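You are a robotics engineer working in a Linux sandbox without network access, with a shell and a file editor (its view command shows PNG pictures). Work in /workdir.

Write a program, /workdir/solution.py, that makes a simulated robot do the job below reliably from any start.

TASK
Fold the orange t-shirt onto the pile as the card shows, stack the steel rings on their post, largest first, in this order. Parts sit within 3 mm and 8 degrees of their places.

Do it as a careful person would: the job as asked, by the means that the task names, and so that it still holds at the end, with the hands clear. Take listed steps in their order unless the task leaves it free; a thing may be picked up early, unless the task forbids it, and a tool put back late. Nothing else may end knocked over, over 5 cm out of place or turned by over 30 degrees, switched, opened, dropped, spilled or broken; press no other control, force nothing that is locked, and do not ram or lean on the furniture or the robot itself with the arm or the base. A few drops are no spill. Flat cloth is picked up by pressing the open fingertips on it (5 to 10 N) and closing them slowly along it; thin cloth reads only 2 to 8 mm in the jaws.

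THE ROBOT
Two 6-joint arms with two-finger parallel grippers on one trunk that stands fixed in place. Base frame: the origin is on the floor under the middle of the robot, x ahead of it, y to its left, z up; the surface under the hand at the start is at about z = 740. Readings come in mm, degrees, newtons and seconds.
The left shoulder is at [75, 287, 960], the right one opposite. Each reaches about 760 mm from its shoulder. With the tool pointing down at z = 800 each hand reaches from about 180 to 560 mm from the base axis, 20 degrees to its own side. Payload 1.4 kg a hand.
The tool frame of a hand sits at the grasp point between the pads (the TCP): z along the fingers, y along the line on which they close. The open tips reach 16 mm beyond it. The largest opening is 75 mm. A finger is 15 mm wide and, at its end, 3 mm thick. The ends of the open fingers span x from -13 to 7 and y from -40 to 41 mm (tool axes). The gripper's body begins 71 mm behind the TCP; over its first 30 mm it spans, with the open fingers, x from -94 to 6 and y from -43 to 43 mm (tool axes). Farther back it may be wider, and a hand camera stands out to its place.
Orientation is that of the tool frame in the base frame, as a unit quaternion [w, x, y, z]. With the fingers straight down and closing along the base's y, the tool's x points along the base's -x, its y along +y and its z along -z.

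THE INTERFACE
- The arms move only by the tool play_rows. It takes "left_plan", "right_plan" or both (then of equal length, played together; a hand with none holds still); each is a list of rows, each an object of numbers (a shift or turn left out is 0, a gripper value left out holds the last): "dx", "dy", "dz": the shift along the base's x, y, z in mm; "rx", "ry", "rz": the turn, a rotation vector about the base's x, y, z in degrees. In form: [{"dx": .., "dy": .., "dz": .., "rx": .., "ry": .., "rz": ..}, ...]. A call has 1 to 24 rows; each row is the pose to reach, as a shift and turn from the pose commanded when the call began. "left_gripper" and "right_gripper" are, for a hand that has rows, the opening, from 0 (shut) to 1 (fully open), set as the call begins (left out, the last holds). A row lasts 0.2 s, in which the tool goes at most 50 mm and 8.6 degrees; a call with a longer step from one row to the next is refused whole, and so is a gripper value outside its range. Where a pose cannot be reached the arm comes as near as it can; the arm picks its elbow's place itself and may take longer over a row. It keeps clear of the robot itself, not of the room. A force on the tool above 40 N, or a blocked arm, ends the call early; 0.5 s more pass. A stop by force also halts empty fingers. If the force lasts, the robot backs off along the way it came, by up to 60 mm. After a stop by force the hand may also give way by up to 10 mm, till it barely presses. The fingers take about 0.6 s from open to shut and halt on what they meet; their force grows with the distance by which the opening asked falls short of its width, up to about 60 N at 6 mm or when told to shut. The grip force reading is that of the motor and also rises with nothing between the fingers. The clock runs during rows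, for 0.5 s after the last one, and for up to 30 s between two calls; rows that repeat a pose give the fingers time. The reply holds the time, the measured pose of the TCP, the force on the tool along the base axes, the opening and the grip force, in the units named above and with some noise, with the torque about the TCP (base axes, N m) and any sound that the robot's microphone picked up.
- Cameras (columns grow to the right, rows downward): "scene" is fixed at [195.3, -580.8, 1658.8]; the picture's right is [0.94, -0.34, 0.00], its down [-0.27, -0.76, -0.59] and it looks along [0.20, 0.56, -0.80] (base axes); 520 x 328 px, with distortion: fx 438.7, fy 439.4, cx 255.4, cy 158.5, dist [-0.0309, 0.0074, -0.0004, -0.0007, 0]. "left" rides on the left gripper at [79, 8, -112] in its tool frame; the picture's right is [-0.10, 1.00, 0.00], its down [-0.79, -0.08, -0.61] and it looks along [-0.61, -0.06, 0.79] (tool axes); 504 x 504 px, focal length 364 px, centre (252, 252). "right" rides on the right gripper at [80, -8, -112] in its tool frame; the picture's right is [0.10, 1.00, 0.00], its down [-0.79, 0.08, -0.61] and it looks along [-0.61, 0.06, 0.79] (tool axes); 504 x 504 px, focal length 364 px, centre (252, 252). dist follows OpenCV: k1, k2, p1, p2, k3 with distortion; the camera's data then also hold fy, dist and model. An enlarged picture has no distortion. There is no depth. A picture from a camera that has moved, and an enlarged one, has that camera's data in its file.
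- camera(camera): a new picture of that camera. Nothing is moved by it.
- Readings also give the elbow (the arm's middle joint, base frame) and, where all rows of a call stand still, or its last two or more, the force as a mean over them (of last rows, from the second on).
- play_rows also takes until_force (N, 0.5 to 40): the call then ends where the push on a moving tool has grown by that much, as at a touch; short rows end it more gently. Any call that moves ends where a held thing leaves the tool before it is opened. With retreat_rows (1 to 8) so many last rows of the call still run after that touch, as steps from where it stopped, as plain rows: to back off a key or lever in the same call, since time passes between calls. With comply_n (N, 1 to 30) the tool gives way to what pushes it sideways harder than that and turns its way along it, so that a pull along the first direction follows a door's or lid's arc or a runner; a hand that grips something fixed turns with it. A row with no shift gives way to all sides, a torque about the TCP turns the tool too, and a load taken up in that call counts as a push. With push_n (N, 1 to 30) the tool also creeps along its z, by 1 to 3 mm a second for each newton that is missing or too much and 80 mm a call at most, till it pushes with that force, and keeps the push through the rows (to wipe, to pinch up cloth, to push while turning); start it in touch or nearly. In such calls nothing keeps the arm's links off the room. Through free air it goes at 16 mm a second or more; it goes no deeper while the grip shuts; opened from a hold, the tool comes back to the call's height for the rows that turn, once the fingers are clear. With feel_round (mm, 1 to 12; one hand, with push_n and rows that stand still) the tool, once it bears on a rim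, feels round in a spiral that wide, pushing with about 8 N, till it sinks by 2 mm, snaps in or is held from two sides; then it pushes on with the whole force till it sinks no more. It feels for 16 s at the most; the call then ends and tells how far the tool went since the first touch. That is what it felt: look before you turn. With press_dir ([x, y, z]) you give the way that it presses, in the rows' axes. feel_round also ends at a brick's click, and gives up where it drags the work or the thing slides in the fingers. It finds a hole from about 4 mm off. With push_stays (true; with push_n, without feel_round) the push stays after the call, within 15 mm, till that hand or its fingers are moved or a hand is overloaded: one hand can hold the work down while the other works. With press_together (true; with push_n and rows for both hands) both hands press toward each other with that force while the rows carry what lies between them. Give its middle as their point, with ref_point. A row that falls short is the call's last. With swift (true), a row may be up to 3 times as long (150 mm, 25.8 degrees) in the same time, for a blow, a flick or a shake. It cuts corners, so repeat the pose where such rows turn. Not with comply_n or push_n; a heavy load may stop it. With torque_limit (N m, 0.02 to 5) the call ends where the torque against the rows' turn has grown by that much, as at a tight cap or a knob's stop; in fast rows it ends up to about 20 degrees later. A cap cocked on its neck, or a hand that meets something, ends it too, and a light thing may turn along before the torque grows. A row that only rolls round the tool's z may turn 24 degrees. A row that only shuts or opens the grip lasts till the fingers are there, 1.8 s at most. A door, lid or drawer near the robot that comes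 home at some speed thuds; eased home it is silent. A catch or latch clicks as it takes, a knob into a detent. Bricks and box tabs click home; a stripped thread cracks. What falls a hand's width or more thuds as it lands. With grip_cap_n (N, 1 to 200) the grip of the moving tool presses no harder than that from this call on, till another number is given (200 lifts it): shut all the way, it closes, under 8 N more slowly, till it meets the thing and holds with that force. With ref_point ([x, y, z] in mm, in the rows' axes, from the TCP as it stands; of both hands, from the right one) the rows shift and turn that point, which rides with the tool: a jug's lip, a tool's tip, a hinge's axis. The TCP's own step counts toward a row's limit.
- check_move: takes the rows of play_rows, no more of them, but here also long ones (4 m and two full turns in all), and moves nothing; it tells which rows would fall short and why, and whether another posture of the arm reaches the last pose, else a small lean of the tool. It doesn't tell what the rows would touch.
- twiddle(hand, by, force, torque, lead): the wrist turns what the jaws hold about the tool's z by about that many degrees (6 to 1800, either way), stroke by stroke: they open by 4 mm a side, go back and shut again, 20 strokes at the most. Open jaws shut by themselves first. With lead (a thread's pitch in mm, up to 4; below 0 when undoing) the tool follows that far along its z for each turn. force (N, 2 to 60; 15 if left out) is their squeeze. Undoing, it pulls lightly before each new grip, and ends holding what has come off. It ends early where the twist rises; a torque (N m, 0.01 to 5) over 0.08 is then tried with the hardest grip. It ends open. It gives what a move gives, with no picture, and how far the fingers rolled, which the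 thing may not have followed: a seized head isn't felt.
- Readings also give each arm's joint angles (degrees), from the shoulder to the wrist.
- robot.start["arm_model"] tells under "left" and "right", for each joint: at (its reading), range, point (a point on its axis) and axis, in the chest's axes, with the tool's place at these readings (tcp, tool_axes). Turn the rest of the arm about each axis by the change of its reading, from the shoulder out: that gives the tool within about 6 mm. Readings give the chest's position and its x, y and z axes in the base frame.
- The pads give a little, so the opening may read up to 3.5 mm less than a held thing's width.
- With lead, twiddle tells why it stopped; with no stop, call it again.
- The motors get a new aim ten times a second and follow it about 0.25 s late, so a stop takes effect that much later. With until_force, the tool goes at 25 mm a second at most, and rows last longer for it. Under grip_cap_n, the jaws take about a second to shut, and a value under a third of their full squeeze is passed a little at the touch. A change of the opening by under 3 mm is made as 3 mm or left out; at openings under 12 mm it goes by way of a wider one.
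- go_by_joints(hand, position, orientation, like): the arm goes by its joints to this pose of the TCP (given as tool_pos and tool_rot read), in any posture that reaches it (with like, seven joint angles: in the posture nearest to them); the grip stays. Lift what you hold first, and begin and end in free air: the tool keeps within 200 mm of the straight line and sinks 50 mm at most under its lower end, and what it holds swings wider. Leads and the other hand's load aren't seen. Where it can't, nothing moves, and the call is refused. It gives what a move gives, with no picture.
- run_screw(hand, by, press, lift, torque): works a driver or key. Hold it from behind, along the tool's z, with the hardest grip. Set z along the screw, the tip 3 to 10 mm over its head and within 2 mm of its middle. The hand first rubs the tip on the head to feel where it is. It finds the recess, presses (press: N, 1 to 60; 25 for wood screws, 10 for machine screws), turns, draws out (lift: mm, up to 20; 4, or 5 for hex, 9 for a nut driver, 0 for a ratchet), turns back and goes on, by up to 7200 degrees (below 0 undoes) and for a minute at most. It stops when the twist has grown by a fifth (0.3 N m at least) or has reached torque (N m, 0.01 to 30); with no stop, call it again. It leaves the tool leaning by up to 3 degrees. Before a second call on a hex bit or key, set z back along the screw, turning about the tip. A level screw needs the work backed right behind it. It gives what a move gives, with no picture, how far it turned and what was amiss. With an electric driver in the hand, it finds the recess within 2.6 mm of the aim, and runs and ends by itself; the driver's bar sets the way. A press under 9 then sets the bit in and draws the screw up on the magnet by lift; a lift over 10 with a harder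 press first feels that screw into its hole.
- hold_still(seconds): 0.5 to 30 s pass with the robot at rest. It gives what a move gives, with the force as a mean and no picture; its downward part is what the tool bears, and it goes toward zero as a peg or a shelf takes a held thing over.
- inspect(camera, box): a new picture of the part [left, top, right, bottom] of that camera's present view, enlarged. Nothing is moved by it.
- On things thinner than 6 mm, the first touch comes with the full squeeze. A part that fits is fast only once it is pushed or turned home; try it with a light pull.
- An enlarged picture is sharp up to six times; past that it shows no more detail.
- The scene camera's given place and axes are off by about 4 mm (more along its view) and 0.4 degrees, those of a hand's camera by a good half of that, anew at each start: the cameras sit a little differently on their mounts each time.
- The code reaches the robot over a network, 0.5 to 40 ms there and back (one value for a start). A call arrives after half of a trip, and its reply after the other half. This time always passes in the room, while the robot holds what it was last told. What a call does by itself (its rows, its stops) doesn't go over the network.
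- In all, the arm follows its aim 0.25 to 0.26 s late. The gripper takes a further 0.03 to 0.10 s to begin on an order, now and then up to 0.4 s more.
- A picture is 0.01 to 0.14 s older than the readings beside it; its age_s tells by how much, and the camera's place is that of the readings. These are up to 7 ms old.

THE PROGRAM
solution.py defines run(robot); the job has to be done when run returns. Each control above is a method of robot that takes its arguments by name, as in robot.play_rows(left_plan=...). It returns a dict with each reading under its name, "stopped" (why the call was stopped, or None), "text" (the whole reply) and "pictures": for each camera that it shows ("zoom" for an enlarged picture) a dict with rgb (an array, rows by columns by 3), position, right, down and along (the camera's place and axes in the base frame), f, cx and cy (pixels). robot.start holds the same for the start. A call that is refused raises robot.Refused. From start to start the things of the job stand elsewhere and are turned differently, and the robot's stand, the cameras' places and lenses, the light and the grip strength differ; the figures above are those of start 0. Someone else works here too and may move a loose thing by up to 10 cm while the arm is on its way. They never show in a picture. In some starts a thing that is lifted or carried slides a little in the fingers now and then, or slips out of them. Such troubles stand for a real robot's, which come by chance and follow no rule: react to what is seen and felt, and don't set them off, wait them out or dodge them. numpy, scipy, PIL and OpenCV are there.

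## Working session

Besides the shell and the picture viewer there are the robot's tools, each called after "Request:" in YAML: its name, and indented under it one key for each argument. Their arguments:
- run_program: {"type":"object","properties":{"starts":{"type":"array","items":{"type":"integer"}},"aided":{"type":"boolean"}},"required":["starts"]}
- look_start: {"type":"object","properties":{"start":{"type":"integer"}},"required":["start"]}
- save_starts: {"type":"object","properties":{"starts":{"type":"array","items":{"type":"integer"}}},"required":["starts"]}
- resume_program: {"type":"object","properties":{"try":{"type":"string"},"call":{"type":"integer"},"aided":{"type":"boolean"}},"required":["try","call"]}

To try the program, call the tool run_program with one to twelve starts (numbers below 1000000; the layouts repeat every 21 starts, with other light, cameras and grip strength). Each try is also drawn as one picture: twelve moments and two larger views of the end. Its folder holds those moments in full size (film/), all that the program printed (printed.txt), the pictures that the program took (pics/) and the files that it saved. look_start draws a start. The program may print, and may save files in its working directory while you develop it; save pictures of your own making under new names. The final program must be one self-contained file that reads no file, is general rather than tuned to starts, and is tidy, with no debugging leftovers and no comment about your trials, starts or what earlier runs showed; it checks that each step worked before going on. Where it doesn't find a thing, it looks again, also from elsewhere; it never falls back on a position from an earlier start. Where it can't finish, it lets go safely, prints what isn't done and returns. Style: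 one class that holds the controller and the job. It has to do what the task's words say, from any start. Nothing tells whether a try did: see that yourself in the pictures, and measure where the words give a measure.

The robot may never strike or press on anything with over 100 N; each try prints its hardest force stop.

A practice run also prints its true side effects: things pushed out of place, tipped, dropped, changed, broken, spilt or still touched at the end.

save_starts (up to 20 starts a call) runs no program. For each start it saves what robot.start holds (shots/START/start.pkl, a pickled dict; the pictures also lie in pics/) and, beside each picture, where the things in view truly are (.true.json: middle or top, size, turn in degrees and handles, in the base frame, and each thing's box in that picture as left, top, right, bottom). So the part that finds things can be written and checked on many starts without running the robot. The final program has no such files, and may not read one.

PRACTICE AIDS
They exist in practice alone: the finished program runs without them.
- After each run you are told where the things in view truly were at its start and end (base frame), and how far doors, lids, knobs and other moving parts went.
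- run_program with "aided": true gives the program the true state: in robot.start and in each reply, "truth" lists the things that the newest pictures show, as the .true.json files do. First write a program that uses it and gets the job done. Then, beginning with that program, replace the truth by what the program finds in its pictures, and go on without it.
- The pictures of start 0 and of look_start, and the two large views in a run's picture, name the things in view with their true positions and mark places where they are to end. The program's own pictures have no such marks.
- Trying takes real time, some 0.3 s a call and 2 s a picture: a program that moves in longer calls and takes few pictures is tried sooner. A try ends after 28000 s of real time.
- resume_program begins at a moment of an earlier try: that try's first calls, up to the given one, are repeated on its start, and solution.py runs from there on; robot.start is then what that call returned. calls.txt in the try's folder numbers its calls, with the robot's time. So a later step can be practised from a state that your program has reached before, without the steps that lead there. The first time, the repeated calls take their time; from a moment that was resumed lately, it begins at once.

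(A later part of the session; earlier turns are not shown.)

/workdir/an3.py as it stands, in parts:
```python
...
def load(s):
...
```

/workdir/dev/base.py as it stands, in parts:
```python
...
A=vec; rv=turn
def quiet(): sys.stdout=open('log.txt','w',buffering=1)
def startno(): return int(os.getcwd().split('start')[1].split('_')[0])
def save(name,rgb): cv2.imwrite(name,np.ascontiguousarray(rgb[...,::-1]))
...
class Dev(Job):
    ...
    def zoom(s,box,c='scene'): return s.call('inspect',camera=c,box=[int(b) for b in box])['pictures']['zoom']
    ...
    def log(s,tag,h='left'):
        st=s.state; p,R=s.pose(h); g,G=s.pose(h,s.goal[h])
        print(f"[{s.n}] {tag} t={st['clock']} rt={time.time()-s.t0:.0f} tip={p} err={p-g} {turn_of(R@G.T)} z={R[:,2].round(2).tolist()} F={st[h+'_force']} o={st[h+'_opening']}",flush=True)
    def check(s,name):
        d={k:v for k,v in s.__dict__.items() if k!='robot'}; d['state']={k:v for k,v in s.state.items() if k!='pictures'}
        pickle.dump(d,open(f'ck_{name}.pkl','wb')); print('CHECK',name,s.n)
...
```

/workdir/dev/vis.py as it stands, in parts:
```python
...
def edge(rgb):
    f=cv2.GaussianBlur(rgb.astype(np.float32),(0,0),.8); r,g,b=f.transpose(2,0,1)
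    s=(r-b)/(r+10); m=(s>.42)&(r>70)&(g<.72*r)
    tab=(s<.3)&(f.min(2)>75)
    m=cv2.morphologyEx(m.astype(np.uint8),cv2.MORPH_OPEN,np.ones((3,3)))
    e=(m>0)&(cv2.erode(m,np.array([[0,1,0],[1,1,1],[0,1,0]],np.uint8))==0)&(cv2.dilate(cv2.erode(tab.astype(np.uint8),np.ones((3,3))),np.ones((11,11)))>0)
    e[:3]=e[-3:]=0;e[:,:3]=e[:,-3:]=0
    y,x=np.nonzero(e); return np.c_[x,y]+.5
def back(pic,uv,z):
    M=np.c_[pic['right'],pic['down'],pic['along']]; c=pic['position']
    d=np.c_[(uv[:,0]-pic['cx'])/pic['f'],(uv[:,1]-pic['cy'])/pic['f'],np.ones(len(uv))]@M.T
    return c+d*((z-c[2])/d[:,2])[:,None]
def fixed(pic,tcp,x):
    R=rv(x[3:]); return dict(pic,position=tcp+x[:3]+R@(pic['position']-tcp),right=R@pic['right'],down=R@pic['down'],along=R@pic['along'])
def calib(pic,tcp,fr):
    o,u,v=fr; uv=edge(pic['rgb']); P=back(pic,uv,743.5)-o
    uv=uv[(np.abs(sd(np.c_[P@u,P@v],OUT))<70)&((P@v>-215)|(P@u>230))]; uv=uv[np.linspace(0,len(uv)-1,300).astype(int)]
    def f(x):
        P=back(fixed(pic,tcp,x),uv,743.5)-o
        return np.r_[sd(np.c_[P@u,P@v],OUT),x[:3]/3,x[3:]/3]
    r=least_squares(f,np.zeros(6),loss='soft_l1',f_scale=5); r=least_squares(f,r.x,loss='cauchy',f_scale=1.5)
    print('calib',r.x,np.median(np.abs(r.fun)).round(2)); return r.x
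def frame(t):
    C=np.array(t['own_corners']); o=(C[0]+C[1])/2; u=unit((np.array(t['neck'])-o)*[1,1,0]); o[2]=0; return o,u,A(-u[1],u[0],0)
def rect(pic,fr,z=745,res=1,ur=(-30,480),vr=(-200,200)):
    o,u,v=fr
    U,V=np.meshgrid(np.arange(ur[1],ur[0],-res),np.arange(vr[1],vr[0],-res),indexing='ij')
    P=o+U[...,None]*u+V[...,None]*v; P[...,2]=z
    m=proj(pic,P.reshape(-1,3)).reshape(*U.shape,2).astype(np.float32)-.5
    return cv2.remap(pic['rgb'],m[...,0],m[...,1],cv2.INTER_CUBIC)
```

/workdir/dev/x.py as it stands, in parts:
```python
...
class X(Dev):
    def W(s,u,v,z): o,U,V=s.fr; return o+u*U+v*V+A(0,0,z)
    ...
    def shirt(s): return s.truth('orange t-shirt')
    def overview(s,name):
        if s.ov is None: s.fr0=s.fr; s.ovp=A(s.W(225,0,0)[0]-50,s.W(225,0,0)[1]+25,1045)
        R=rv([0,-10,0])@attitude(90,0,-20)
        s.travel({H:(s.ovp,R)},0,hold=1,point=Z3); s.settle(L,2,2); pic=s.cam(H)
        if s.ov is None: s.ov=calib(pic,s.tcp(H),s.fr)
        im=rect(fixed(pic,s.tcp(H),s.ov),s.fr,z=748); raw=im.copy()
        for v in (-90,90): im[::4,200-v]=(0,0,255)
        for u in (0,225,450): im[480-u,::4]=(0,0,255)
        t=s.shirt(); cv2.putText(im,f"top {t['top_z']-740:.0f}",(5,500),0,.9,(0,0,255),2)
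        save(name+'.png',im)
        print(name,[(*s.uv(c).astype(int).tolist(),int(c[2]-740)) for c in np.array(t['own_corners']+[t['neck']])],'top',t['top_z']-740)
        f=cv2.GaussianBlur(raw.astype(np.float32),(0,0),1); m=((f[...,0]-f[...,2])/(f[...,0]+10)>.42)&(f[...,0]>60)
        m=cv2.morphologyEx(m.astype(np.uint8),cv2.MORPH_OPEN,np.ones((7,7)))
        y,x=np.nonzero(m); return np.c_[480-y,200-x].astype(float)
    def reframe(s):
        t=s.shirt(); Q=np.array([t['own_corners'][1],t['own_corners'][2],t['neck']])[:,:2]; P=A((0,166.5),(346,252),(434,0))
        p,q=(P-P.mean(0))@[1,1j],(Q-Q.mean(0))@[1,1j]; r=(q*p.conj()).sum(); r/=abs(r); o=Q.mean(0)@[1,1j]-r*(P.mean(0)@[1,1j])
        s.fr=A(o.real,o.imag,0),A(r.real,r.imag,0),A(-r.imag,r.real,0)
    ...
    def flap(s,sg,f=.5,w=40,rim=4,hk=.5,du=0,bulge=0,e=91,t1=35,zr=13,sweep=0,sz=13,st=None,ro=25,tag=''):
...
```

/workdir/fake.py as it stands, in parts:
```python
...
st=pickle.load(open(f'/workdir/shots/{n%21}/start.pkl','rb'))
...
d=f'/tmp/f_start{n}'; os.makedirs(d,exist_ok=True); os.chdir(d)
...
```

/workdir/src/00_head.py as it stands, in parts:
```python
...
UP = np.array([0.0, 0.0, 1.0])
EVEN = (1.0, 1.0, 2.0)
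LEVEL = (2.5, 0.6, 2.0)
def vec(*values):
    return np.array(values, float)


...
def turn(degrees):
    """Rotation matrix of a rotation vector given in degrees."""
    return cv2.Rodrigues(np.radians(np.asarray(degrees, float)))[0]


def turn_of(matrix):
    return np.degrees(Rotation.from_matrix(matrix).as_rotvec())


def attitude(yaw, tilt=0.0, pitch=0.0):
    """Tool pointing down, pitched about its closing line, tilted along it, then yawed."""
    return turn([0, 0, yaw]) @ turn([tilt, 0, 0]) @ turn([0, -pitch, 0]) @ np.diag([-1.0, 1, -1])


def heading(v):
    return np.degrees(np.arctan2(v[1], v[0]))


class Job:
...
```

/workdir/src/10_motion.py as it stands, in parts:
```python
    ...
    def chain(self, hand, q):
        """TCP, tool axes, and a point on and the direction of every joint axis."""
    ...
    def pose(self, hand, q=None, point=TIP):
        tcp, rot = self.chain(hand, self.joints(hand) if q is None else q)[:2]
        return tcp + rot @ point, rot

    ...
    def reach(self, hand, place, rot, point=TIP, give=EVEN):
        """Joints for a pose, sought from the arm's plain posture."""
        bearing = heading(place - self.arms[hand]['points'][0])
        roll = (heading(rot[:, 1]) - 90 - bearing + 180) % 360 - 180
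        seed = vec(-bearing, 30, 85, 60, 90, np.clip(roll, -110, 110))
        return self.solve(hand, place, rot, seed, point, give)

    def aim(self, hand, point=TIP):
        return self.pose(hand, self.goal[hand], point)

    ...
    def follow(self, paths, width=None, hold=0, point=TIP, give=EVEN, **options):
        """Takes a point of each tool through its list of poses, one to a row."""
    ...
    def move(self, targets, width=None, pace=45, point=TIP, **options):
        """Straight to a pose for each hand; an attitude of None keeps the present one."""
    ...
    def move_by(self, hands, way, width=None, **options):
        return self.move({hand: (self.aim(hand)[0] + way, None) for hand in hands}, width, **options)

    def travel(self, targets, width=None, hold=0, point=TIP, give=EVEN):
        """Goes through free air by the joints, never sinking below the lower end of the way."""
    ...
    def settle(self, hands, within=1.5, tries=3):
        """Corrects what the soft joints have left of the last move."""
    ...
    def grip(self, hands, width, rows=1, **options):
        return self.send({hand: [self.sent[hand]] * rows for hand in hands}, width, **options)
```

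```bash
cd /workdir; cat > ik1.py <<'E'
import pickle,numpy as np
exec(open('src/00_head.py').read()+open('src/10_motion.py').read())
np.set_printoptions(precision=0,suppress=True,linewidth=170)
class R: start=pickle.load(open('shots/0/start.pkl','rb'))
j=Job(R())
def two(h,yaw,t=0,p=22):
    sg=1 if h=='left' else -1
    return turn([0,0,yaw])@turn([0,t,0])@attitude(-90*sg,0,p)
def show(h,P,Rm,give=EVEN):
    q=j.reach(h,vec(*P),Rm,give=give); p,r=j.pose(h,q)
    print(h,P,'err',p-P,'rot',turn_of(r@Rm.T),'z',(r[:,2]*100),'y',r[:,1]*100,'q',q)
if __name__=='__main__':
  print('hem start')
  for y in (100,150,200,250): show('right',(245,y,741),two('right',0),LEVEL)
  for y in (240,300,350): show('left',(245,y,741),two('left',0),LEVEL)
  print('hem up')
  for y in (100,150,200): show('right',(250,y,1020),two('right',0))
  for y in (240,300): show('left',(250,y,1020),two('left',0))
  print('hem end')
  for x in (450,500,550):
    for y in (100,150): 
      for t in (0,30): show('right',(x,y,765),two('right',0,t))
  for x in (450,550): show('left',(x,240,765),two('left',0,30))
  print('hang')
  for y in (-92,-170,-255):
    for x,z in ((410,1030),(330,930),(200,800)):
        show('left',(x,y+60,z),two('left',0)); show('right',(x,y-60,z),two('right',0))
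E
python3 ik1.py
```

```text
hem start
right (245, 100, 741) err [-0. -0.  0.] rot [ 0. -0. -0.] z [  0.  37. -93.] y [-100.    0.   -0.] q [ 63.  42. 102.  16.  80. -25.]
right (245, 150, 741) err [-0. -0.  0.] rot [ 0. -0. -0.] z [  0.  37. -93.] y [-100.    0.   -0.] q [ 66.  50.  87.  23.  81. -22.]
right (245, 200, 741) err [-0. -0.  0.] rot [ 0. -0. -0.] z [  0.  37. -93.] y [-100.    0.   -0.] q [ 69.  59.  68.  32.  82. -20.]
right (245, 250, 741) err [-0. -0. -0.] rot [ 0. -0. -0.] z [  0.  37. -93.] y [-100.    0.   -0.] q [ 70.  75.  36.  48.  83. -18.]
left (245, 240, 741) err [ 0. -0.  0.] rot [ 0. -0.  0.] z [  0. -37. -93.] y [100.   0.   0.] q [  9.   9. 156.  11.  68. -80.]
left (245, 300, 741) err [ 0. -0.  0.] rot [ 0. -0.  0.] z [  0. -37. -93.] y [100.   0.   0.] q [  -9.   11.  154.   19.   68. -100.]
left (245, 350, 741) err [ 0. -0.  0.] rot [0. 0. 0.] z [ -0. -37. -93.] y [100.   0.  -0.] q [ -23.   14.  149.   26.   70. -115.]
hem up
right (250, 100, 1020) err [-0. -0. -0.] rot [ 0. -0. -0.] z [  0.  37. -93.] y [-100.    0.   -0.] q [ 63.  30.  53.  76.  80. -25.]
right (250, 150, 1020) err [-0. -0. -0.] rot [ 2. -1. -0.] z [  1.  40. -92.] y [-100.    0.   -1.] q [ 66.  46.  27.  85.  81. -22.]
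right (250, 200, 1020) err [-0. -0. -0.] rot [ 9. -3. -1.] z [  6.  52. -85.] y [-100.    2.   -5.] q [ 68.  50.  22.  77.  82. -19.]
left (250, 240, 1020) err [ 0. -0. -0.] rot [ 0. -3.  1.] z [  5. -37. -93.] y [100.   2.   5.] q [ 10. -20. 108.  85.  69. -78.]
left (250, 300, 1020) err [ 0. -0. -0.] rot [  4. -10.   4.] z [ 18. -30. -94.] y [98.  6. 17.] q [ -6. -26. 111.  85.  72. -92.]
hem end
right (450, 100, 765) err [-0. -0. -0.] rot [ 0. -0. -0.] z [  0.  37. -93.] y [-100.    0.   -0.] q [ 43.  69.  42.  53.  74. -44.]
right (450, 100, 765) err [-0. -0. -0.] rot [  9. -12. -10.] z [-21.  56. -80.] y [-94.  10.  31.] q [ 37.  81.  22.  65.  55. -38.]
right (450, 150, 765) err [-0. -0. -0.] rot [ 3. -3. -1.] z [  5.  43. -90.] y [-100.    2.   -5.] q [ 47.  80.  22.  57.  75. -40.]
right (450, 150, 765) err [-0. -0. -0.] rot [ 14. -15. -14.] z [-14.  64. -76.] y [-95.  13.  28.] q [ 41.  82.  22.  54.  55. -29.]
right (500, 100, 765) err [-0. -0. -0.] rot [ 3. -4. -1.] z [  7.  43. -90.] y [-100.    3.   -7.] q [ 40.  80.  22.  58.  74. -46.]
right (500, 100, 765) err [-0. -0. -0.] rot [ 13. -18. -15.] z [ -7.  63. -77.] y [-96.  16.  22.] q [ 34.  82.  22.  55.  56. -35.]
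right (500, 150, 765) err [-0. -0. -0.] rot [ 9. -8. -3.] z [ 15.  51. -85.] y [-99.   6. -14.] q [ 44.  81.  22.  48.  75. -41.]
right (500, 150, 765) err [-0. -0. -0.] rot [ 18. -20. -19.] z [ -1.  70. -72.] y [-96.  19.  20.] q [ 38.  83.  22.  44.  56. -27.]
right (550, 100, 765) err [-0. -0. -0.] rot [  9. -11.  -4.] z [ 19.  51. -84.] y [-98.   8. -18.] q [ 37.  81.  22.  48.  73. -47.]
right (550, 100, 765) err [-0. -0. -0.] rot [ 18. -25. -20.] z [  8.  69. -72.] y [-96.  24.  12.] q [ 32.  83.  22.  44.  57. -32.]
right (550, 150, 765) err [-0. -0. -0.] rot [ 14. -15.  -5.] z [ 27.  58. -77.] y [-96.  12. -24.] q [ 41.  83.  22.  38.  75. -42.]
right (550, 150, 765) err [-0. -0. -0.] rot [ 23. -27. -24.] z [ 14.  74. -65.] y [-96.  27.  10.] q [ 36.  85.  22.  33.  59. -24.]
left (450, 240, 765) err [-0. -0. -0.] rot [ 0. -3.  1.] z [-41. -38. -83.] y [ 89.   2. -45.] q [  4.  66.  54.  85.  66. -85.]
left (550, 240, 765) err [-0. -0. -0.] rot [  1. -19.   7.] z [-13. -40. -91.] y [ 97.  12. -19.] q [  3.  79.  23.  85.  66. -79.]
hang
left (410, -32, 1030) err [-0.  0. -0.] rot [-4. -4.  2.] z [  8. -44. -90.] y [100.   3.   7.] q [ 41.  42.  32.  85.  74. -46.]
right (410, -152, 1030) err [-0.  0. -0.] rot [ 1. -2. -1.] z [  3.  38. -92.] y [-100.    1.   -3.] q [ 19.  20.  65.  85.  69. -69.]
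left (330, -32, 930) err [ 0. -0.  0.] rot [ 0.  0. -0.] z [ -0. -37. -93.] y [100.  -0.  -0.] q [ 48.  25.  82.  56.  76. -40.]
right (330, -152, 930) err [-0.  0. -0.] rot [ 0. -0. -0.] z [  0.  37. -93.] y [-100.    0.   -0.] q [ 24.   3. 109.  59.  70. -65.]
left (200, -32, 800) err [ 0. -0.  0.] rot [ 0.  0. -0.] z [ -0. -37. -93.] y [100.  -0.  -0.] q [ 65.  19. 122.  18.  81. -23.]
right (200, -152, 800) err [-0.  0. -0.] rot [ 0. -0. -0.] z [  0.  37. -93.] y [-100.    0.   -0.] q [ 40. -10. 155.  21.  73. -48.]
left (410, -110, 1030) err [-0.  0. -0.] rot [-11.  -8.   3.] z [ 15. -54. -83.] y [99.  7. 14.] q [ 47.  49.  22.  77.  75. -37.]
right (410, -230, 1030) err [-0.  0. -0.] rot [ 0. -4. -2.] z [  8.  38. -92.] y [-100.    3.   -7.] q [  7.  14.  73.  85.  68. -81.]
left (330, -110, 930) err [-0.  0. -0.] rot [-0. -0.  0.] z [  0. -37. -93.] y [100.   0.   0.] q [ 55.  41.  58.  63.  77. -33.]
right (330, -230, 930) err [-0.  0. -0.] rot [-0. -0. -0.] z [  0.  37. -93.] y [-100.    0.   -0.] q [  8.  -0. 112.  65.  68. -81.]
left (200, -110, 800) err [ 0. -0.  0.] rot [ 0.  0. -0.] z [ -0. -37. -93.] y [100.  -0.  -0.] q [ 70.  32. 102.  25.  83. -19.]
right (200, -230, 800) err [ 0. -0.  0.] rot [0. 0. 0.] z [ -0.  37. -93.] y [-100.   -0.    0.] q [ 16. -18. 159.  33.  69. -73.]
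left (410, -195, 1030) err [-0.  0. -0.] rot [-21. -13.   5.] z [ 23. -67. -70.] y [97. 12. 21.] q [ 53.  53.  22.  61.  77. -30.]
right (410, -315, 1030) err [-0.  0. -0.] rot [-1. -8. -3.] z [ 15.  35. -93.] y [-99.   5. -14.] q [ -7.  11.  77.  85.  69. -94.]
left (330, -195, 930) err [-0.  0. -0.] rot [-5. -3.  1.] z [  5. -46. -89.] y [100.   2.   5.] q [ 60.  61.  22.  72.  79. -27.]
right (330, -315, 930) err [-0.  0. -0.] rot [-0. -0. -0.] z [  0.  37. -93.] y [-100.    0.   -0.] q [ -10.    2.  110.   72.   68. -100.]
left (200, -195, 800) err [-0.  0. -0.] rot [-0. -0.  0.] z [  0. -37. -93.] y [100.   0.   0.] q [ 73.  49.  73.  37.  84. -16.]
right (200, -315, 800) err [0. 0. 0.] rot [-0. -0. -0.] z [  0.  37. -93.] y [-100.    0.   -0.] q [ -18.  -13.  156.   44.   69. -109.]
```

```bash
cd /workdir; cat > ik2.py <<'E'
from ik1 import *
def cam(h,q):
    tcp,R=j.chain(h,q)[:2]; s=1 if h=='left' else -1
    return tcp+R@vec(79,8*s,-112),R@vec(-.1*s,1,0),R@vec(-.79,-.08*s,-.61),R@vec(-.61,-.06*s,.79)
def foot(h,P,Rm,z=745):
    q=j.reach(h,vec(*P),Rm,point=np.zeros(3)); c,r,d,a=cam(h,q); o=[]
    for u,v in ((0,0),(504,0),(504,504),(0,504),(270,205)):
        w=a+r*(u-252)/364+d*(v-252)/364; o.append((c+w*(z-c[2])/w[2])[:2].astype(int).tolist())
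    print(P,'cam',c,'along',a*100,o,q)
if __name__=='__main__':
  for P,Rm in (((370,320,1045),turn([0,-10,0])@attitude(90,0,-20)),((370,260,1045),turn([0,-10,0])@attitude(90,0,-20)),((370,260,1045),turn([0,-10,0])@attitude(90,0,-10)),((370,260,1045),turn([0,-10,0])@attitude(90,0,0)),
    ((370,280,1090),turn([0,-12,0])@attitude(90,0,-10)),((370,320,1090),turn([0,-12,0])@attitude(90,0,0)),((350,320,1120),turn([0,-16,0])@attitude(90,0,0)),
    ((380,250,1045),attitude(0,0,20)),((420,250,1100),attitude(0,0,35)),((380,250,1150),attitude(0,0,38)),((350,250,1200),attitude(0,0,45)),((420,250,1200),attitude(0,0,40))):
    foot('left',P,Rm)
E
python3 ik2.py
```

```text
(370, 320, 1045) cam [ 339.  284. 1174.] along [ 22.  30. -93.] [[718, 103], [181, 187], [120, 799], [1035, 962], [414, 365]] [-23.   8.  87.  83.  68.  66.]
(370, 260, 1045) cam [ 339.  224. 1174.] along [ 22.  30. -93.] [[718, 43], [181, 127], [120, 739], [1035, 902], [414, 305]] [-12.   3.  93.  78.  68.  78.]
(370, 260, 1045) cam [ 341.  202. 1166.] along [ 21.  46. -86.] [[697, 115], [191, 176], [44, 923], [1272, 1255], [414, 361]] [-7.  1. 92. 78. 79. 83.]
(370, 260, 1045) cam [ 343.  181. 1154.] along [ 20.  61. -77.] [[684, 178], [197, 222], [-103, 1265], [1926, 2185], [414, 426]] [-1.  1. 90. 79. 90. 89.]
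(370, 280, 1090) cam [ 332.  221. 1208.] along [ 27.  46. -84.] [[786, 122], [205, 192], [49, 977], [1579, 1608], [447, 401]] [-11.   1.  82.  85.  78.  80.]
(370, 320, 1090) cam [ 334.  241. 1196.] along [ 26.  61. -75.] [[777, 239], [213, 286], [-89, 1353], [2985, 3549], [451, 518]] [-13.   1.  80.  85.  87.  77.]
(350, 320, 1120) cam [ 303.  240. 1221.] along [ 33.  62. -71.] [[885, 242], [229, 289], [-61, 1325], [9053, 11066], [484, 546]] [-15.  -6.  81.  85.  85.  76.]
(380, 250, 1045) cam [ 267.  258. 1123.] along [ 84.  -6. -53.] [[402, 27], [453, 495], [-6276, -2696], [-16112, 11783], [727, 257]] [ 9.  4. 85. 71. 93.  9.]
(420, 250, 1100) cam [ 291.  258. 1146.] along [ 95.  -6. -30.] [[569, -22], [642, 558], [-922, -317], [-1079, 1262], [1174, 257]] [ 9.  2. 79. 65. 95.  8.]
(380, 250, 1150) cam [ 249.  258. 1190.] along [ 97.  -6. -25.] [[592, -65], [681, 607], [-891, -293], [-1019, 1203], [1381, 257]] [11. -3. 73. 73. 97.  9.]
(350, 250, 1200) cam [ 215.  258. 1223.] along [ 99.  -6. -13.] [[688, -128], [810, 688], [-673, -196], [-751, 1016], [2072, 257]] [ 14.  -8.  66.  78. 100.  10.]
(420, 250, 1200) cam [ 287.  258. 1232.] along [ 98.  -6. -19.] [[709, -114], [816, 661], [-785, -271], [-881, 1150], [1765, 254]] [10. 12. 42. 85. 96.  7.]
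```

```bash
cd /workdir; python3 - <<'E'
from ik2 import *
for P,Rm in (((370,270,1045),turn([0,-10,0])@attitude(90,0,-35)),((370,270,1070),turn([0,-10,0])@attitude(90,0,-35)),((380,300,1070),turn([0,-10,0])@attitude(90,0,-38)),((380,300,1100),turn([0,-12,0])@attitude(90,0,-38)),((380,300,1070),turn([0,-8,0])@attitude(90,0,-45)),((380,340,1070),turn([0,-8,0])@attitude(90,0,-45)),((380,340,1060),turn([0,-8,0])@attitude(90,0,-35))):
    foot('left',P,Rm)
for P,Rm in (((260,-170,1000),turn([0,0,0])@attitude(90,0,-35)),((260,-170,1000),turn([0,0,0])@attitude(-90,0,-35)),((280,-170,1000),attitude(0,0,-25)),((400,-170,1000),attitude(-90,0,-35)),((400,-170,1000),attitude(90,0,-35))):
    foot('right',P,Rm,782)
E
```

```text
(370, 270, 1045) cam [ 338.  270. 1179.] along [ 23.   5. -97.] [[774, -86], [156, 52], [181, 585], [876, 652], [414, 235]] [-19.   9.  93.  82.  54.  66.]
(370, 270, 1070) cam [ 335.  268. 1203.] along [ 26.   5. -96.] [[827, -105], [162, 39], [176, 597], [928, 701], [429, 235]] [-19.   7.  89.  85.  54.  67.]
(380, 300, 1070) cam [ 338.  302. 1201.] along [ 31.   3. -95.] [[915, -106], [197, 51], [199, 594], [958, 750], [458, 255]] [-25.  10.  87.  85.  51.  63.]
(380, 300, 1100) cam [ 327.  299. 1227.] along [ 38.   5. -92.] [[1068, -151], [231, 39], [211, 600], [1092, 870], [500, 257]] [-26.   7.  85.  85.  49.  65.]
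(380, 300, 1070) cam [ 337.  315. 1199.] along [ 31.  -7. -95.] [[996, -180], [196, -4], [205, 538], [897, 689], [464, 220]] [-27.  11.  90.  85.  45.  61.]
(380, 340, 1070) cam [ 329.  348. 1197.] along [ 37.  -1. -93.] [[1072, -108], [237, 49], [208, 578], [945, 815], [487, 277]] [-33.  12.  88.  85.  45.  57.]
(380, 340, 1060) cam [ 337.  331. 1190.] along [ 31.  11. -94.] [[892, 6], [218, 121], [185, 656], [979, 871], [459, 322]] [-31.  12.  85.  85.  54.  59.]
(260, -170, 1000) cam [ 160.  -84. 1010.] along [ 74. -67.  -5.] [[456, -141], [-397, -39], [42, 263], [227, -532], [8708, -5969]] [ 69. -62. 172.   5. 162. 115.]
(260, -170, 1000) cam [ 252. -170. 1137.] along [   6.   -5. -100.] [[23, 25], [502, 81], [562, -430], [48, -450], [287, -138]] [ -0. -15. 126.  70.  55.  90.]
(280, -170, 1000) cam [ 221. -191. 1122.] along [ 46.  15. -87.] [[192, -329], [162, 72], [1003, 433], [807, -477], [349, -116]] [20. 11. 91. 85. 80. 21.]
(400, -170, 1000) cam [ 424. -297. 1043.] along [-21.  92. -32.] [[413, -885], [729, 141], [327, -173], [-12711, 9090], [357, 521]] [  -2.   14.  159.  -85.   18. -115.]
(400, -170, 1000) cam [ 337.  -53. 1028.] along [ 43. -88. -21.] [[767, -202], [-21, 268], [637, 1304], [322, -267], [1376, -1683]] [ 44.  14. 159. -85. 162. 115.]
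```

```bash
cd /workdir; cat > dev/y.py <<'E'
BOTH=('left','right'); SG={'left':1,'right':-1}
BASE=(A(0,0,0),A(1,0,0),A(0,1,0))
def dirs(yaw): R=rv([0,0,yaw]); return R[:,0],R[:,1]
def quad(P,yaw0=0):
    (cx,cy),(a,b),th=cv2.minAreaRect(P.astype(np.float32)); th=(th-yaw0+45)%90-45+yaw0
    U,V=[d[:2] for d in dirs(th)]; Q=np.c_[P@U,P@V]; lo,hi=Q.min(0),Q.max(0); m=(lo+hi)/2; Q-=m; h=(hi-lo)/2; ln={}
    for ax in (0,1):
        for sg in (-1,1):
            k=(sg*Q[:,ax]>h[ax]-45)&(np.abs(Q[:,1-ax])<h[1-ax]-32); t,d=Q[k,1-ax],Q[k,ax]
            ln[ax,sg]=least_squares(lambda x:x[0]+x[1]*t/100-d,[sg*h[ax],0],loss='soft_l1',f_scale=2).x if k.sum()>15 else A(sg*h[ax],0)
    cu,cv=(ln[0,1][0]+ln[0,-1][0])/2,(ln[1,1][0]+ln[1,-1][0])/2
    c=(m[0]+cu)*U+(m[1]+cv)*V
    r=dict(c=A(*c,0),yaw=th+np.degrees((ln[1,1][1]+ln[1,-1][1])/200),L=ln[0,1][0]-ln[0,-1][0],W=ln[1,1][0]-ln[1,-1][0],taper=ln[1,1][1]-ln[1,-1][1],near=th-np.degrees(ln[0,-1][1]/100),far=th-np.degrees(ln[0,1][1]/100),full=2*h)
    print('quad',{k:np.round(v,1).tolist() for k,v in r.items()}); return r
class Y(X):
    def overview(s,name,z=748):
        if s.ov is None: s.ovp=A(375,(s.W(225,0,0)[1]+270)/2,1045)
        R=rv([0,-10,0])@attitude(90,0,-30)
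        s.travel({H:(s.ovp,R)},0,hold=1,point=Z3); s.settle(L,2,2); pic=s.cam(H)
        if s.ov is None: s.ov=calib(pic,s.tcp(H),s.fr)
        pic=fixed(pic,s.tcp(H),s.ov); im=rect(pic,BASE,z=z,ur=(150,710),vr=(40,440))
        t=s.shirt(); cv2.putText(im,f"top {t['top_z']-740:.0f}",(5,550),0,.9,(0,0,255),2); save(name+'.png',im)
        print(name,np.array(t['own_corners']+[t['neck']]).astype(int).tolist(),'top',t['top_z']-740)
        P=back(pic,edge(pic['rgb']),z)[:,:2]; return P[(P[:,1]>40)&(P[:,0]>140)&(P[:,0]<720)]
    def two(s,h,yaw,t=0,p=22): return rv([0,0,yaw])@rv([0,t,0])@attitude(-90*SG[h],0,p)
    def pair(s,c,yaw,half,t=0,p=22):
        V=dirs(yaw)[1]; return {h:(c+SG[h]*half*V,s.two(h,yaw,t,p)) for h in BOTH}
    def path(s,poses,width=None,**o): return s.follow({h:[p[h] for p in poses] for h in BOTH},width,**o)
    def logs(s,tag): s.log(tag); s.log(tag,'right')
    def park(s): s.travel({'right':(A(270,-150,950),s.two('right',0))})
    def shove(s,c,way,spin,z=745,axis=0):
        b=heading(c-A(60,300,0)); y0=axis if axis is not None else b-spin/2
        s.travel({H:(c+830*UP,attitude(y0))},75); s.move({H:(c+z*UP,None)},pace=15,hold=1); s.log('on')
        for i,(p,a) in enumerate(zip(way,spin*np.ones(len(way)))):
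            pa=[]; p0,R0=s.aim(H); left=spin if i==0 else 0; n=int(max(abs(left)/7,np.linalg.norm(p[:2]-p0[:2])/14,1))+1
            s.follow({H:[(p0+(p+z*UP-p0)*k/n,rv([0,0,left*k/n])@R0) for k in range(1,n+1)]}); s.log('shoved')
        s.move_by(L,80*UP,pace=25)
    def pinch2(s,c,yaw,half,w,z,t=0,p=22,keep=0):
        U=dirs(yaw)[0]; up=s.pair(c+830*UP,yaw,half,t,p)
        s.travel({H:up[H]},w); s.travel({'right':up['right']},w)
        s.move(s.pair(c+782*UP,yaw,half,t,p),pace=20,hold=1,give=LEVEL); s.settle(BOTH,2,1); s.logs('hover')
        s.move(s.pair(c+z*UP,yaw,half,t,p),pace=9,hold=1,give=LEVEL); s.logs('press')
        s.path([s.pair(c+z*UP+U*keep*w/2*k/3,yaw,half,t,p) for k in (1,2,3,3)],0,give=LEVEL); s.logs('shut')
        return c+U*keep*w/2
    def hem2(s,q,w=36,half=66,h=220,short=25,zr=22,drag=None):
        U,V=dirs(q['yaw']); yaw=q['yaw']; hem=q['c']-U*q['L']/2; tips=q['full'][0]
        c=s.pinch2(hem+U*(3+w/2),yaw,half,w,735)
        n0=A(*s.shirt()['neck'])
        s.path([s.pair(c+U*10*k/9+(741+h*k/9)*UP,yaw,half) for k in range(1,10)]); s.logs('up')
        save('h0.png',s.zoom((0,0,520,328))['rgb']); n1=A(*s.shirt()['neck']); print('drag',n1-n0)
        end=(n1-c)@U+16-short-(3+w/2)*0-20; Lh=(tips-short)/2-(3+w/2)-4; sp=end-Lh
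        pa=[s.pair(c+U*(10+(sp-10)*k/4)+(741+h+(Lh-15-h)*k/4)*UP,yaw,half) for k in (1,2,3,4)]
        pa+=[s.pair(c+U*(sp+Lh*np.sin(a))+(740+zr+(Lh-14-zr)*np.cos(a)**1.3)*UP,yaw,half) for a in np.linspace(0,1.57,14)[1:]]
        s.path(pa); s.logs('laid')
        s.grip(BOTH,50); s.move_by(BOTH,U*15+15*UP,pace=15); s.move_by(BOTH,-U*10+70*UP,pace=25); s.park()
    def turnover(s,q,w=40,out=5,z=738,t=0,p=22,half=58,off=.2,zl=18,dn=18,tl=0,ro=70):
        yaw=q['yaw']; U,V=dirs(yaw); sp=q['c']+U*q['L']/2
        c=s.pinch2(sp+U*(out-w/2),yaw,half,w,z,t,p); pc,py=s.pile; PU=dirs(py)[0]; Lh=q['full'][0]
        s.path([s.pair(c-U*50*(k/12)**2+(745+295*k/12)*UP,yaw,half,t*(1-k/12),p+(22-p)*k/12) for k in range(1,13)]); s.logs('hang')
        far=pc+PU*114.5; c1=c-U*50
        s.path([s.pair(c1+(far-c1)*k/14+1040*UP,yaw+(py-yaw)*k/14,half) for k in range(1,15)],hold=2); s.logs('over')
        save('t0.png',s.zoom((0,0,520,328))['rgb']); print('hanging',s.shirt())
        x0,x1=22,-229+dn; top=782+Lh-12
        pa=[s.pair(far+PU*x0+(top+8)*UP,py,half)]
        pa+=[s.pair(far+PU*(x0+(x1-x0)*min(1,f+off*np.sin(np.pi*f)))+(782+zl+(top-782-zl)*(1-f))*UP,py,half,tl*f) for f in np.linspace(0,1,17)[1:]]
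        s.path(pa,hold=1); s.logs('laid')
        s.grip(BOTH,ro,2); s.move_by(BOTH,25*UP,pace=12); s.move_by(BOTH,PU*20+70*UP,pace=25); s.logs('off')
        s.travel({H:(A(300,200,950),s.two(H,0))})
    def result(s,name):
        pc,py=s.pile; U,V=dirs(py)
        s.travel({'right':(A(pc[0]-25,pc[1]-70,1010),attitude(-90,0,-30))},0,hold=1,point=Z3); pic=s.cam('right')
        t=s.shirt(); im=rect(pic,(pc,U,V),z=795,ur=(-170,170),vr=(-170,170))
        cv2.putText(im,f"top {t['top_z']-782:.0f}",(5,330),0,.8,(0,0,255),2); save(name+'.png',im)
        print(name,[(int((c-pc)@U),int((c-pc)@V),int(c[2]-782)) for c in np.array(t['own_corners']+[t['neck']])],t)
    def side(s,name):
        pc,py=s.pile
        s.travel({H:(A(pc[0]-10,pc[1]+260,850),attitude(-90,0,32))},0,hold=1,point=Z3); save(name+'.png',s.cam(H)['rgb'])
E
cat > dev/e8.py <<'E'
SIDE=[dict(bulge=0,e=96),dict(bulge=20,e=98),dict(bulge=20,e=98,du=8),dict(bulge=0,e=96,du=-8,hk=.4)]
HEM=[dict(),dict(w=44,half=70),dict(w=28,h=250)]
TURN=[dict(),dict(out=-4,w=36),dict(out=8,w=52,t=12,p=30),dict(z=746,off=.1),dict(out=-4,w=50,z=744,off=.28),dict(out=10,w=40,z=734,zl=28)]
def run(robot):
    quiet(); b=Y(robot); b.fr=frame(b.shirt()); b.ov=None; k=startno()//21%12
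    va=dict(dict(w=32,rim=2,t1=60,hk=.45),**SIDE[k%4]); print(va,HEM[k%3],TURN[k//2])
    b.travel({'right':(A(270,-240,1010),attitude(-90,0,-30))},0,point=Z3); b.cam('right')
    t=max([t for t in b.state['truth']+robot.start['truth'] if t['name'].startswith('folded')],key=lambda t:t['centre'][2]); b.pile=(A(*t['centre'][:2],0),t['yaw']+90); print(t)
    b.travel({'right':(A(250,-330,1000),attitude(0))},0)
    b.overview('o0'); b.flap(-1,**va); b.overview('o1'); b.reframe(); b.flap(1,**va); q=quad(b.overview('o2')); b.check('sides')
    b.park(); yc=min(180,q['c'][1]); b.shove(q['c'],[A(240+q['L']/2,yc,0)],-q['yaw'],axis=-90+q['yaw']); q=quad(b.overview('o3')); b.check('slid')
    b.hem2(q,**HEM[k%3]); q=quad(b.overview('o4',753)); b.check('hem')
    b.shove(q['c'],[A(350,230,0),A(310,180,0)],(180 if k%2 else -180)-q['yaw'],z=(745,750)[k//2%2],axis=None); q=quad(b.overview('o5',753)); b.check('spun')
    b.turnover(q,**TURN[k//2]); b.result('o6'); b.side('o7')
E
./mk.sh src/00_head.py src/10_motion.py dev/base.py dev/vis.py dev/x.py dev/y.py dev/e8.py
cat > /tmp/patch.py <<'E'
import cv2
S.calib=lambda *a:np.zeros(6)
S.X.edge_off=lambda *a,**k:0.
_n=[0]
def _ov(s,name,z=748):
    if s.ov is None: s.ovp=S.A(375,(s.W(225,0,0)[1]+270)/2,1045); s.ov=1
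    s.travel({'left':(s.ovp,S.rv([0,-10,0])@S.attitude(90,0,-30))},0,hold=1,point=S.Z3)
    cx,cy,a,b={'o2':(420,290,220,92),'o3':(460,180,220,92),'o4':(460,180,115,92),'o5':(310,180,115,92)}.get(name,(420,290,220,92))
    t=np.linspace(-1,1,200); return np.r_[np.c_[cx+a*t,cy+b+0*t],np.c_[cx+a*t,cy-b+0*t],np.c_[cx+a+0*t,cy+b*t],np.c_[cx-a+0*t,cy+b*t]]
S.Y.overview=_ov
R.inspect=lambda s,**k:dict(s.st,stopped=None,pictures={'zoom':st['pictures']['scene']})
E
python3 fake.py 9 /tmp/patch.py; cut -c1-190 /tmp/f_start9/log.txt
```

```text
{'w': 32, 'rim': 2, 't1': 60, 'hk': 0.45, 'bulge': 0, 'e': 96} {} {}
{'name': 'folded orange t-shirt', 'centre': [289.0, -177.0, 771.0], 'size': [189.0, 229.0, 21.0], 'yaw': -85.0, 'tilt': 0, 'foot_top_z': [761.0, 782.0], 'box': [0, 14, 129, 244]}
[10] press t=26.5 rt=1 tip=[486.4  26.4 719.6] err=[  1.4  -2.5 -12.4] [-1.1  0.2  1.4] z=[0.03, -0.04, -1.0] F=[-0.7, 0.6, 0.3] o=75.1
[11] shut t=28.0 rt=1 tip=[505.3  41.9 763.6] err=[12.5 -1.  31.7] [-1.  -3.1 -0.9] z=[0.09, -0.04, -1.0] F=[-0.7, 0.6, 0.3] o=75.1
[12] laid t=31.9 rt=1 tip=[489.4 250.4 746.5] err=[-3.5  0.  -6.5] [-1.4  0.6  0.1] z=[-0.0, -0.88, -0.48] F=[-0.7, 0.6, 0.3] o=75.1
[20] press t=44.7 rt=1 tip=[479.9 450.8 714.8] err=[ -5.5  -8.9 -17.2] [-1.5  1.2  0.9] z=[-0.02, -0.03, -1.0] F=[-0.7, 0.6, 0.3] o=75.1
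[21] shut t=46.2 rt=2 tip=[490.1 444.6 727.2] err=[-3.1 -1.1 -4.8] [0.5 1.5 0.9] z=[-0.03, 0.01, -1.0] F=[-0.7, 0.6, 0.3] o=75.1
[22] laid t=49.7 rt=2 tip=[489.7 240.4 747.3] err=[-3.3  2.1 -5.7] [ 1.8  2.3 -1.6] z=[0.14, 0.83, -0.54] F=[-0.7, 0.6, 0.3] o=75.1
quad {'c': [420.0, 290.0, 0.0], 'yaw': 0.0, 'L': 440.0, 'W': 184.0, 'taper': 0.0, 'near': 0.0, 'far': 0.0, 'full': [440.0, 184.0]}
CHECK sides 27
[31] on t=70.0 rt=2 tip=[410.6 289.8 732.7] err=[ -9.4  -0.2 -12.3] [-0.8  1.5  1.5] z=[-0.03, -0.01, -1.0] F=[-0.7, 0.6, 0.3] o=75.1
[32] shoved t=72.3 rt=2 tip=[456.8 182.  739.3] err=[-3.2  2.  -5.7] [1.5 1.1 0.9] z=[-0.02, 0.03, -1.0] F=[-0.7, 0.6, 0.3] o=75.1
quad {'c': [460.0, 180.0, 0.0], 'yaw': 0.0, 'L': 440.0, 'W': 184.0, 'taper': 0.0, 'near': 0.0, 'far': 0.0, 'full': [440.0, 184.0]}
CHECK slid 35
[40] hover t=95.3 rt=3 tip=[266.6 247.1 786.4] err=[5.6 1.1 4.4] [ 0.7 -1.  -1.1] z=[0.01, -0.36, -0.93] F=[-0.7, 0.6, 0.3] o=75.1
[40] hover t=95.3 rt=3 tip=[263.9 119.5 797.3] err=[ 2.9  5.5 15.3] [ 1.  -1.  -0.9] z=[0.02, 0.39, -0.92] F=[-0.1, 0.1, 0.1] o=75.1
[41] press t=99.1 rt=3 tip=[251.8 244.8 729.8] err=[-9.2 -1.2 -5.2] [-0.9  1.7  1.4] z=[-0.02, -0.39, -0.92] F=[-0.7, 0.6, 0.3] o=75.1
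[41] press t=99.1 rt=3 tip=[257.1 106.7 720.1] err=[ -3.9  -7.3 -14.9] [-0.8  1.1  1.1] z=[-0.02, 0.36, -0.93] F=[-0.1, 0.1, 0.1] o=75.1
[42] shut t=101.7 rt=3 tip=[270.7 247.1 740.6] err=[9.7 1.1 5.6] [ 0.9 -1.6 -1.4] z=[0.02, -0.36, -0.93] F=[-0.7, 0.6, 0.3] o=75.1
[42] shut t=101.7 rt=3 tip=[265.8 123.2 754.7] err=[ 4.8  9.2 19.7] [ 1.4 -1.3 -1.2] z=[0.03, 0.4, -0.92] F=[-0.1, 0.1, 0.1] o=75.1
[43] up t=106.3 rt=3 tip=[271.7 243.9 966.7] err=[ 0.7 -2.1  5.7] [-1.  -0.3 -0.9] z=[-0.0, -0.39, -0.92] F=[-0.7, 0.6, 0.3] o=75.1
[43] up t=106.3 rt=3 tip=[270.8 113.7 955.6] err=[-0.2 -0.3 -5.4] [-0.8  1.1  1.1] z=[-0.02, 0.36, -0.93] F=[-0.1, 0.1, 0.1] o=75.1
drag [0. 0. 0.]
[45] laid t=114.5 rt=4 tip=[591.3 249.6 750.7] err=[  5.3   3.6 -11.3] [ 0.3 -0.9 -0.8] z=[0.01, -0.37, -0.93] F=[-0.7, 0.6, 0.3] o=75.1
[45] laid t=114.5 rt=4 tip=[591.9 110.4 750.4] err=[  6.2  -3.5 -11.6] [-0.6 -1.4  0.1] z=[0.33, 0.56, -0.76] F=[-0.1, 0.1, 0.1] o=75.1
quad {'c': [460.0, 180.0, 0.0], 'yaw': 0.0, 'L': 230.0, 'W': 184.0, 'taper': 0.0, 'near': 0.0, 'far': 0.0, 'full': [230.0, 184.0]}
CHECK hem 51
[53] on t=135.2 rt=5 tip=[451.2 180.8 731.5] err=[ -8.8   0.8 -13.5] [-0.7  1.6 -0.9] z=[-0.03, -0.01, -1.0] F=[-0.7, 0.6, 0.3] o=75.1
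[55] shoved t=141.6 rt=5 tip=[353.9 230.3 750. ] err=[3.9 0.3 5. ] [ 0.4 -1.8 -1.5] z=[0.03, 0.01, -1.0] F=[-0.7, 0.6, 0.3] o=75.1
[56] shoved t=143.1 rt=5 tip=[308.6 175.1 747.8] err=[-1.4 -4.9  2.8] [-1.7 -0.7  0.9] z=[0.01, -0.03, -1.0] F=[-0.7, 0.6, 0.3] o=75.1
quad {'c': [310.0, 180.0, 0.0], 'yaw': 0.0, 'L': 230.0, 'W': 184.0, 'taper': 0.0, 'near': 0.0, 'far': 0.0, 'full': [230.0, 184.0]}
CHECK spun 59
[63] hover t=166.6 rt=6 tip=[416.9 238.5 792.4] err=[ 6.9  0.5 10.4] [ 0.7 -1.7 -1.1] z=[0.02, -0.36, -0.93] F=[-0.7, 0.6, 0.3] o=75.1
[63] hover t=166.6 rt=6 tip=[413.9 126.8 805.1] err=[ 3.9  4.8 23.1] [ 1.1 -1.6 -0.9] z=[0.03, 0.39, -0.92] F=[-0.1, 0.1, 0.1] o=75.1
[64] press t=170.4 rt=6 tip=[400.8 237.3 727.3] err=[ -9.2  -0.7 -10.7] [-0.9  1.9  1.4] z=[-0.02, -0.39, -0.92] F=[-0.7, 0.6, 0.3] o=75.1
[64] press t=170.4 rt=6 tip=[405.2 116.2 717.9] err=[ -4.8  -5.8 -20.1] [-0.6  1.4  1.1] z=[-0.03, 0.36, -0.93] F=[-0.1, 0.1, 0.1] o=75.1
[65] shut t=173.4 rt=6 tip=[420.9 238.4 751.4] err=[10.9  0.4 13.4] [ 0.9 -2.2 -1.4] z=[0.03, -0.36, -0.93] F=[-0.7, 0.6, 0.3] o=75.1
[65] shut t=173.4 rt=6 tip=[416.6 129.9 767.1] err=[ 6.6  7.9 29.1] [ 1.4 -2.  -1.1] z=[0.04, 0.4, -0.92] F=[-0.1, 0.1, 0.1] o=75.1
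[66] hang t=179.6 rt=6 tip=[ 354.5  240.1 1044.4] err=[-5.5  2.1  4.4] [ 0.8 -0.5  1.3] z=[0.11, -0.36, -0.93] F=[-0.7, 0.6, 0.3] o=75.1
[66] hang t=179.6 rt=6 tip=[ 355.6  116.7 1061.7] err=[-4.3 -5.3 21.8] [ 1.3 -1.4 -1.2] z=[0.14, 0.53, -0.84] F=[-0.1, 0.1, 0.1] o=75.1
[67] over t=189.4 rt=6 tip=[ 403.2 -115.6 1034. ] err=[ 5.3 -6.4 -5.9] [-0.3 -0.5  1.2] z=[0.19, -0.53, -0.83] F=[-0.7, 0.6, 0.3] o=75.1
[67] over t=189.4 rt=6 tip=[ 399.2 -224.6 1040.8] err=[-8.9  0.2  0.9] [0.8 0.1 0.7] z=[0.09, 0.4, -0.91] F=[-0.1, 0.1, 0.1] o=75.1
hanging {'name': 'orange t-shirt', 'centre': [412.0, 244.0, 742.0], 'corners': [[180.0, 411.0, 742.0], [181.0, 78.0, 742.0], [527.0, -8.0, 743.0], [527.0, 497.0, 743.0]], 'top_z': 748.0, 'ow
[69] laid t=198.0 rt=7 tip=[ 186.  -121.8  785.6] err=[ -1.8   5.9 -14.4] [ 1.5 -0.1  1.2] z=[0.04, -0.35, -0.94] F=[-0.7, 0.6, 0.3] o=75.1
[69] laid t=198.0 rt=7 tip=[ 192.  -244.2  794.4] err=[-5.9 -1.  -5.6] [-0.4  1.2 -0.8] z=[-0.05, 0.37, -0.93] F=[-0.1, 0.1, 0.1] o=75.1
[72] off t=204.2 rt=7 tip=[ 208.6 -128.2  911.7] err=[ 0.9 -2.3 16.7] [-1.7 -0.1 -1.2] z=[0.03, -0.4, -0.92] F=[-0.7, 0.6, 0.3] o=75.1
[72] off t=204.2 rt=7 tip=[ 219.4 -245.   897.4] err=[ 1.6 -3.5  2.4] [-1.   0.3  0.8] z=[-0.04, 0.36, -0.93] F=[-0.1, 0.1, 0.1] o=75.1
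o6 [(-85, 263, -40), (-57, 595, -40), (295, 650, -39), (251, 147, -39), (361, 390, -40)] {'name': 'orange t-shirt', 'centre': [412.0, 244.0, 742.0], 'corners': [[180.0, 411.0, 742.0], [181.0
```

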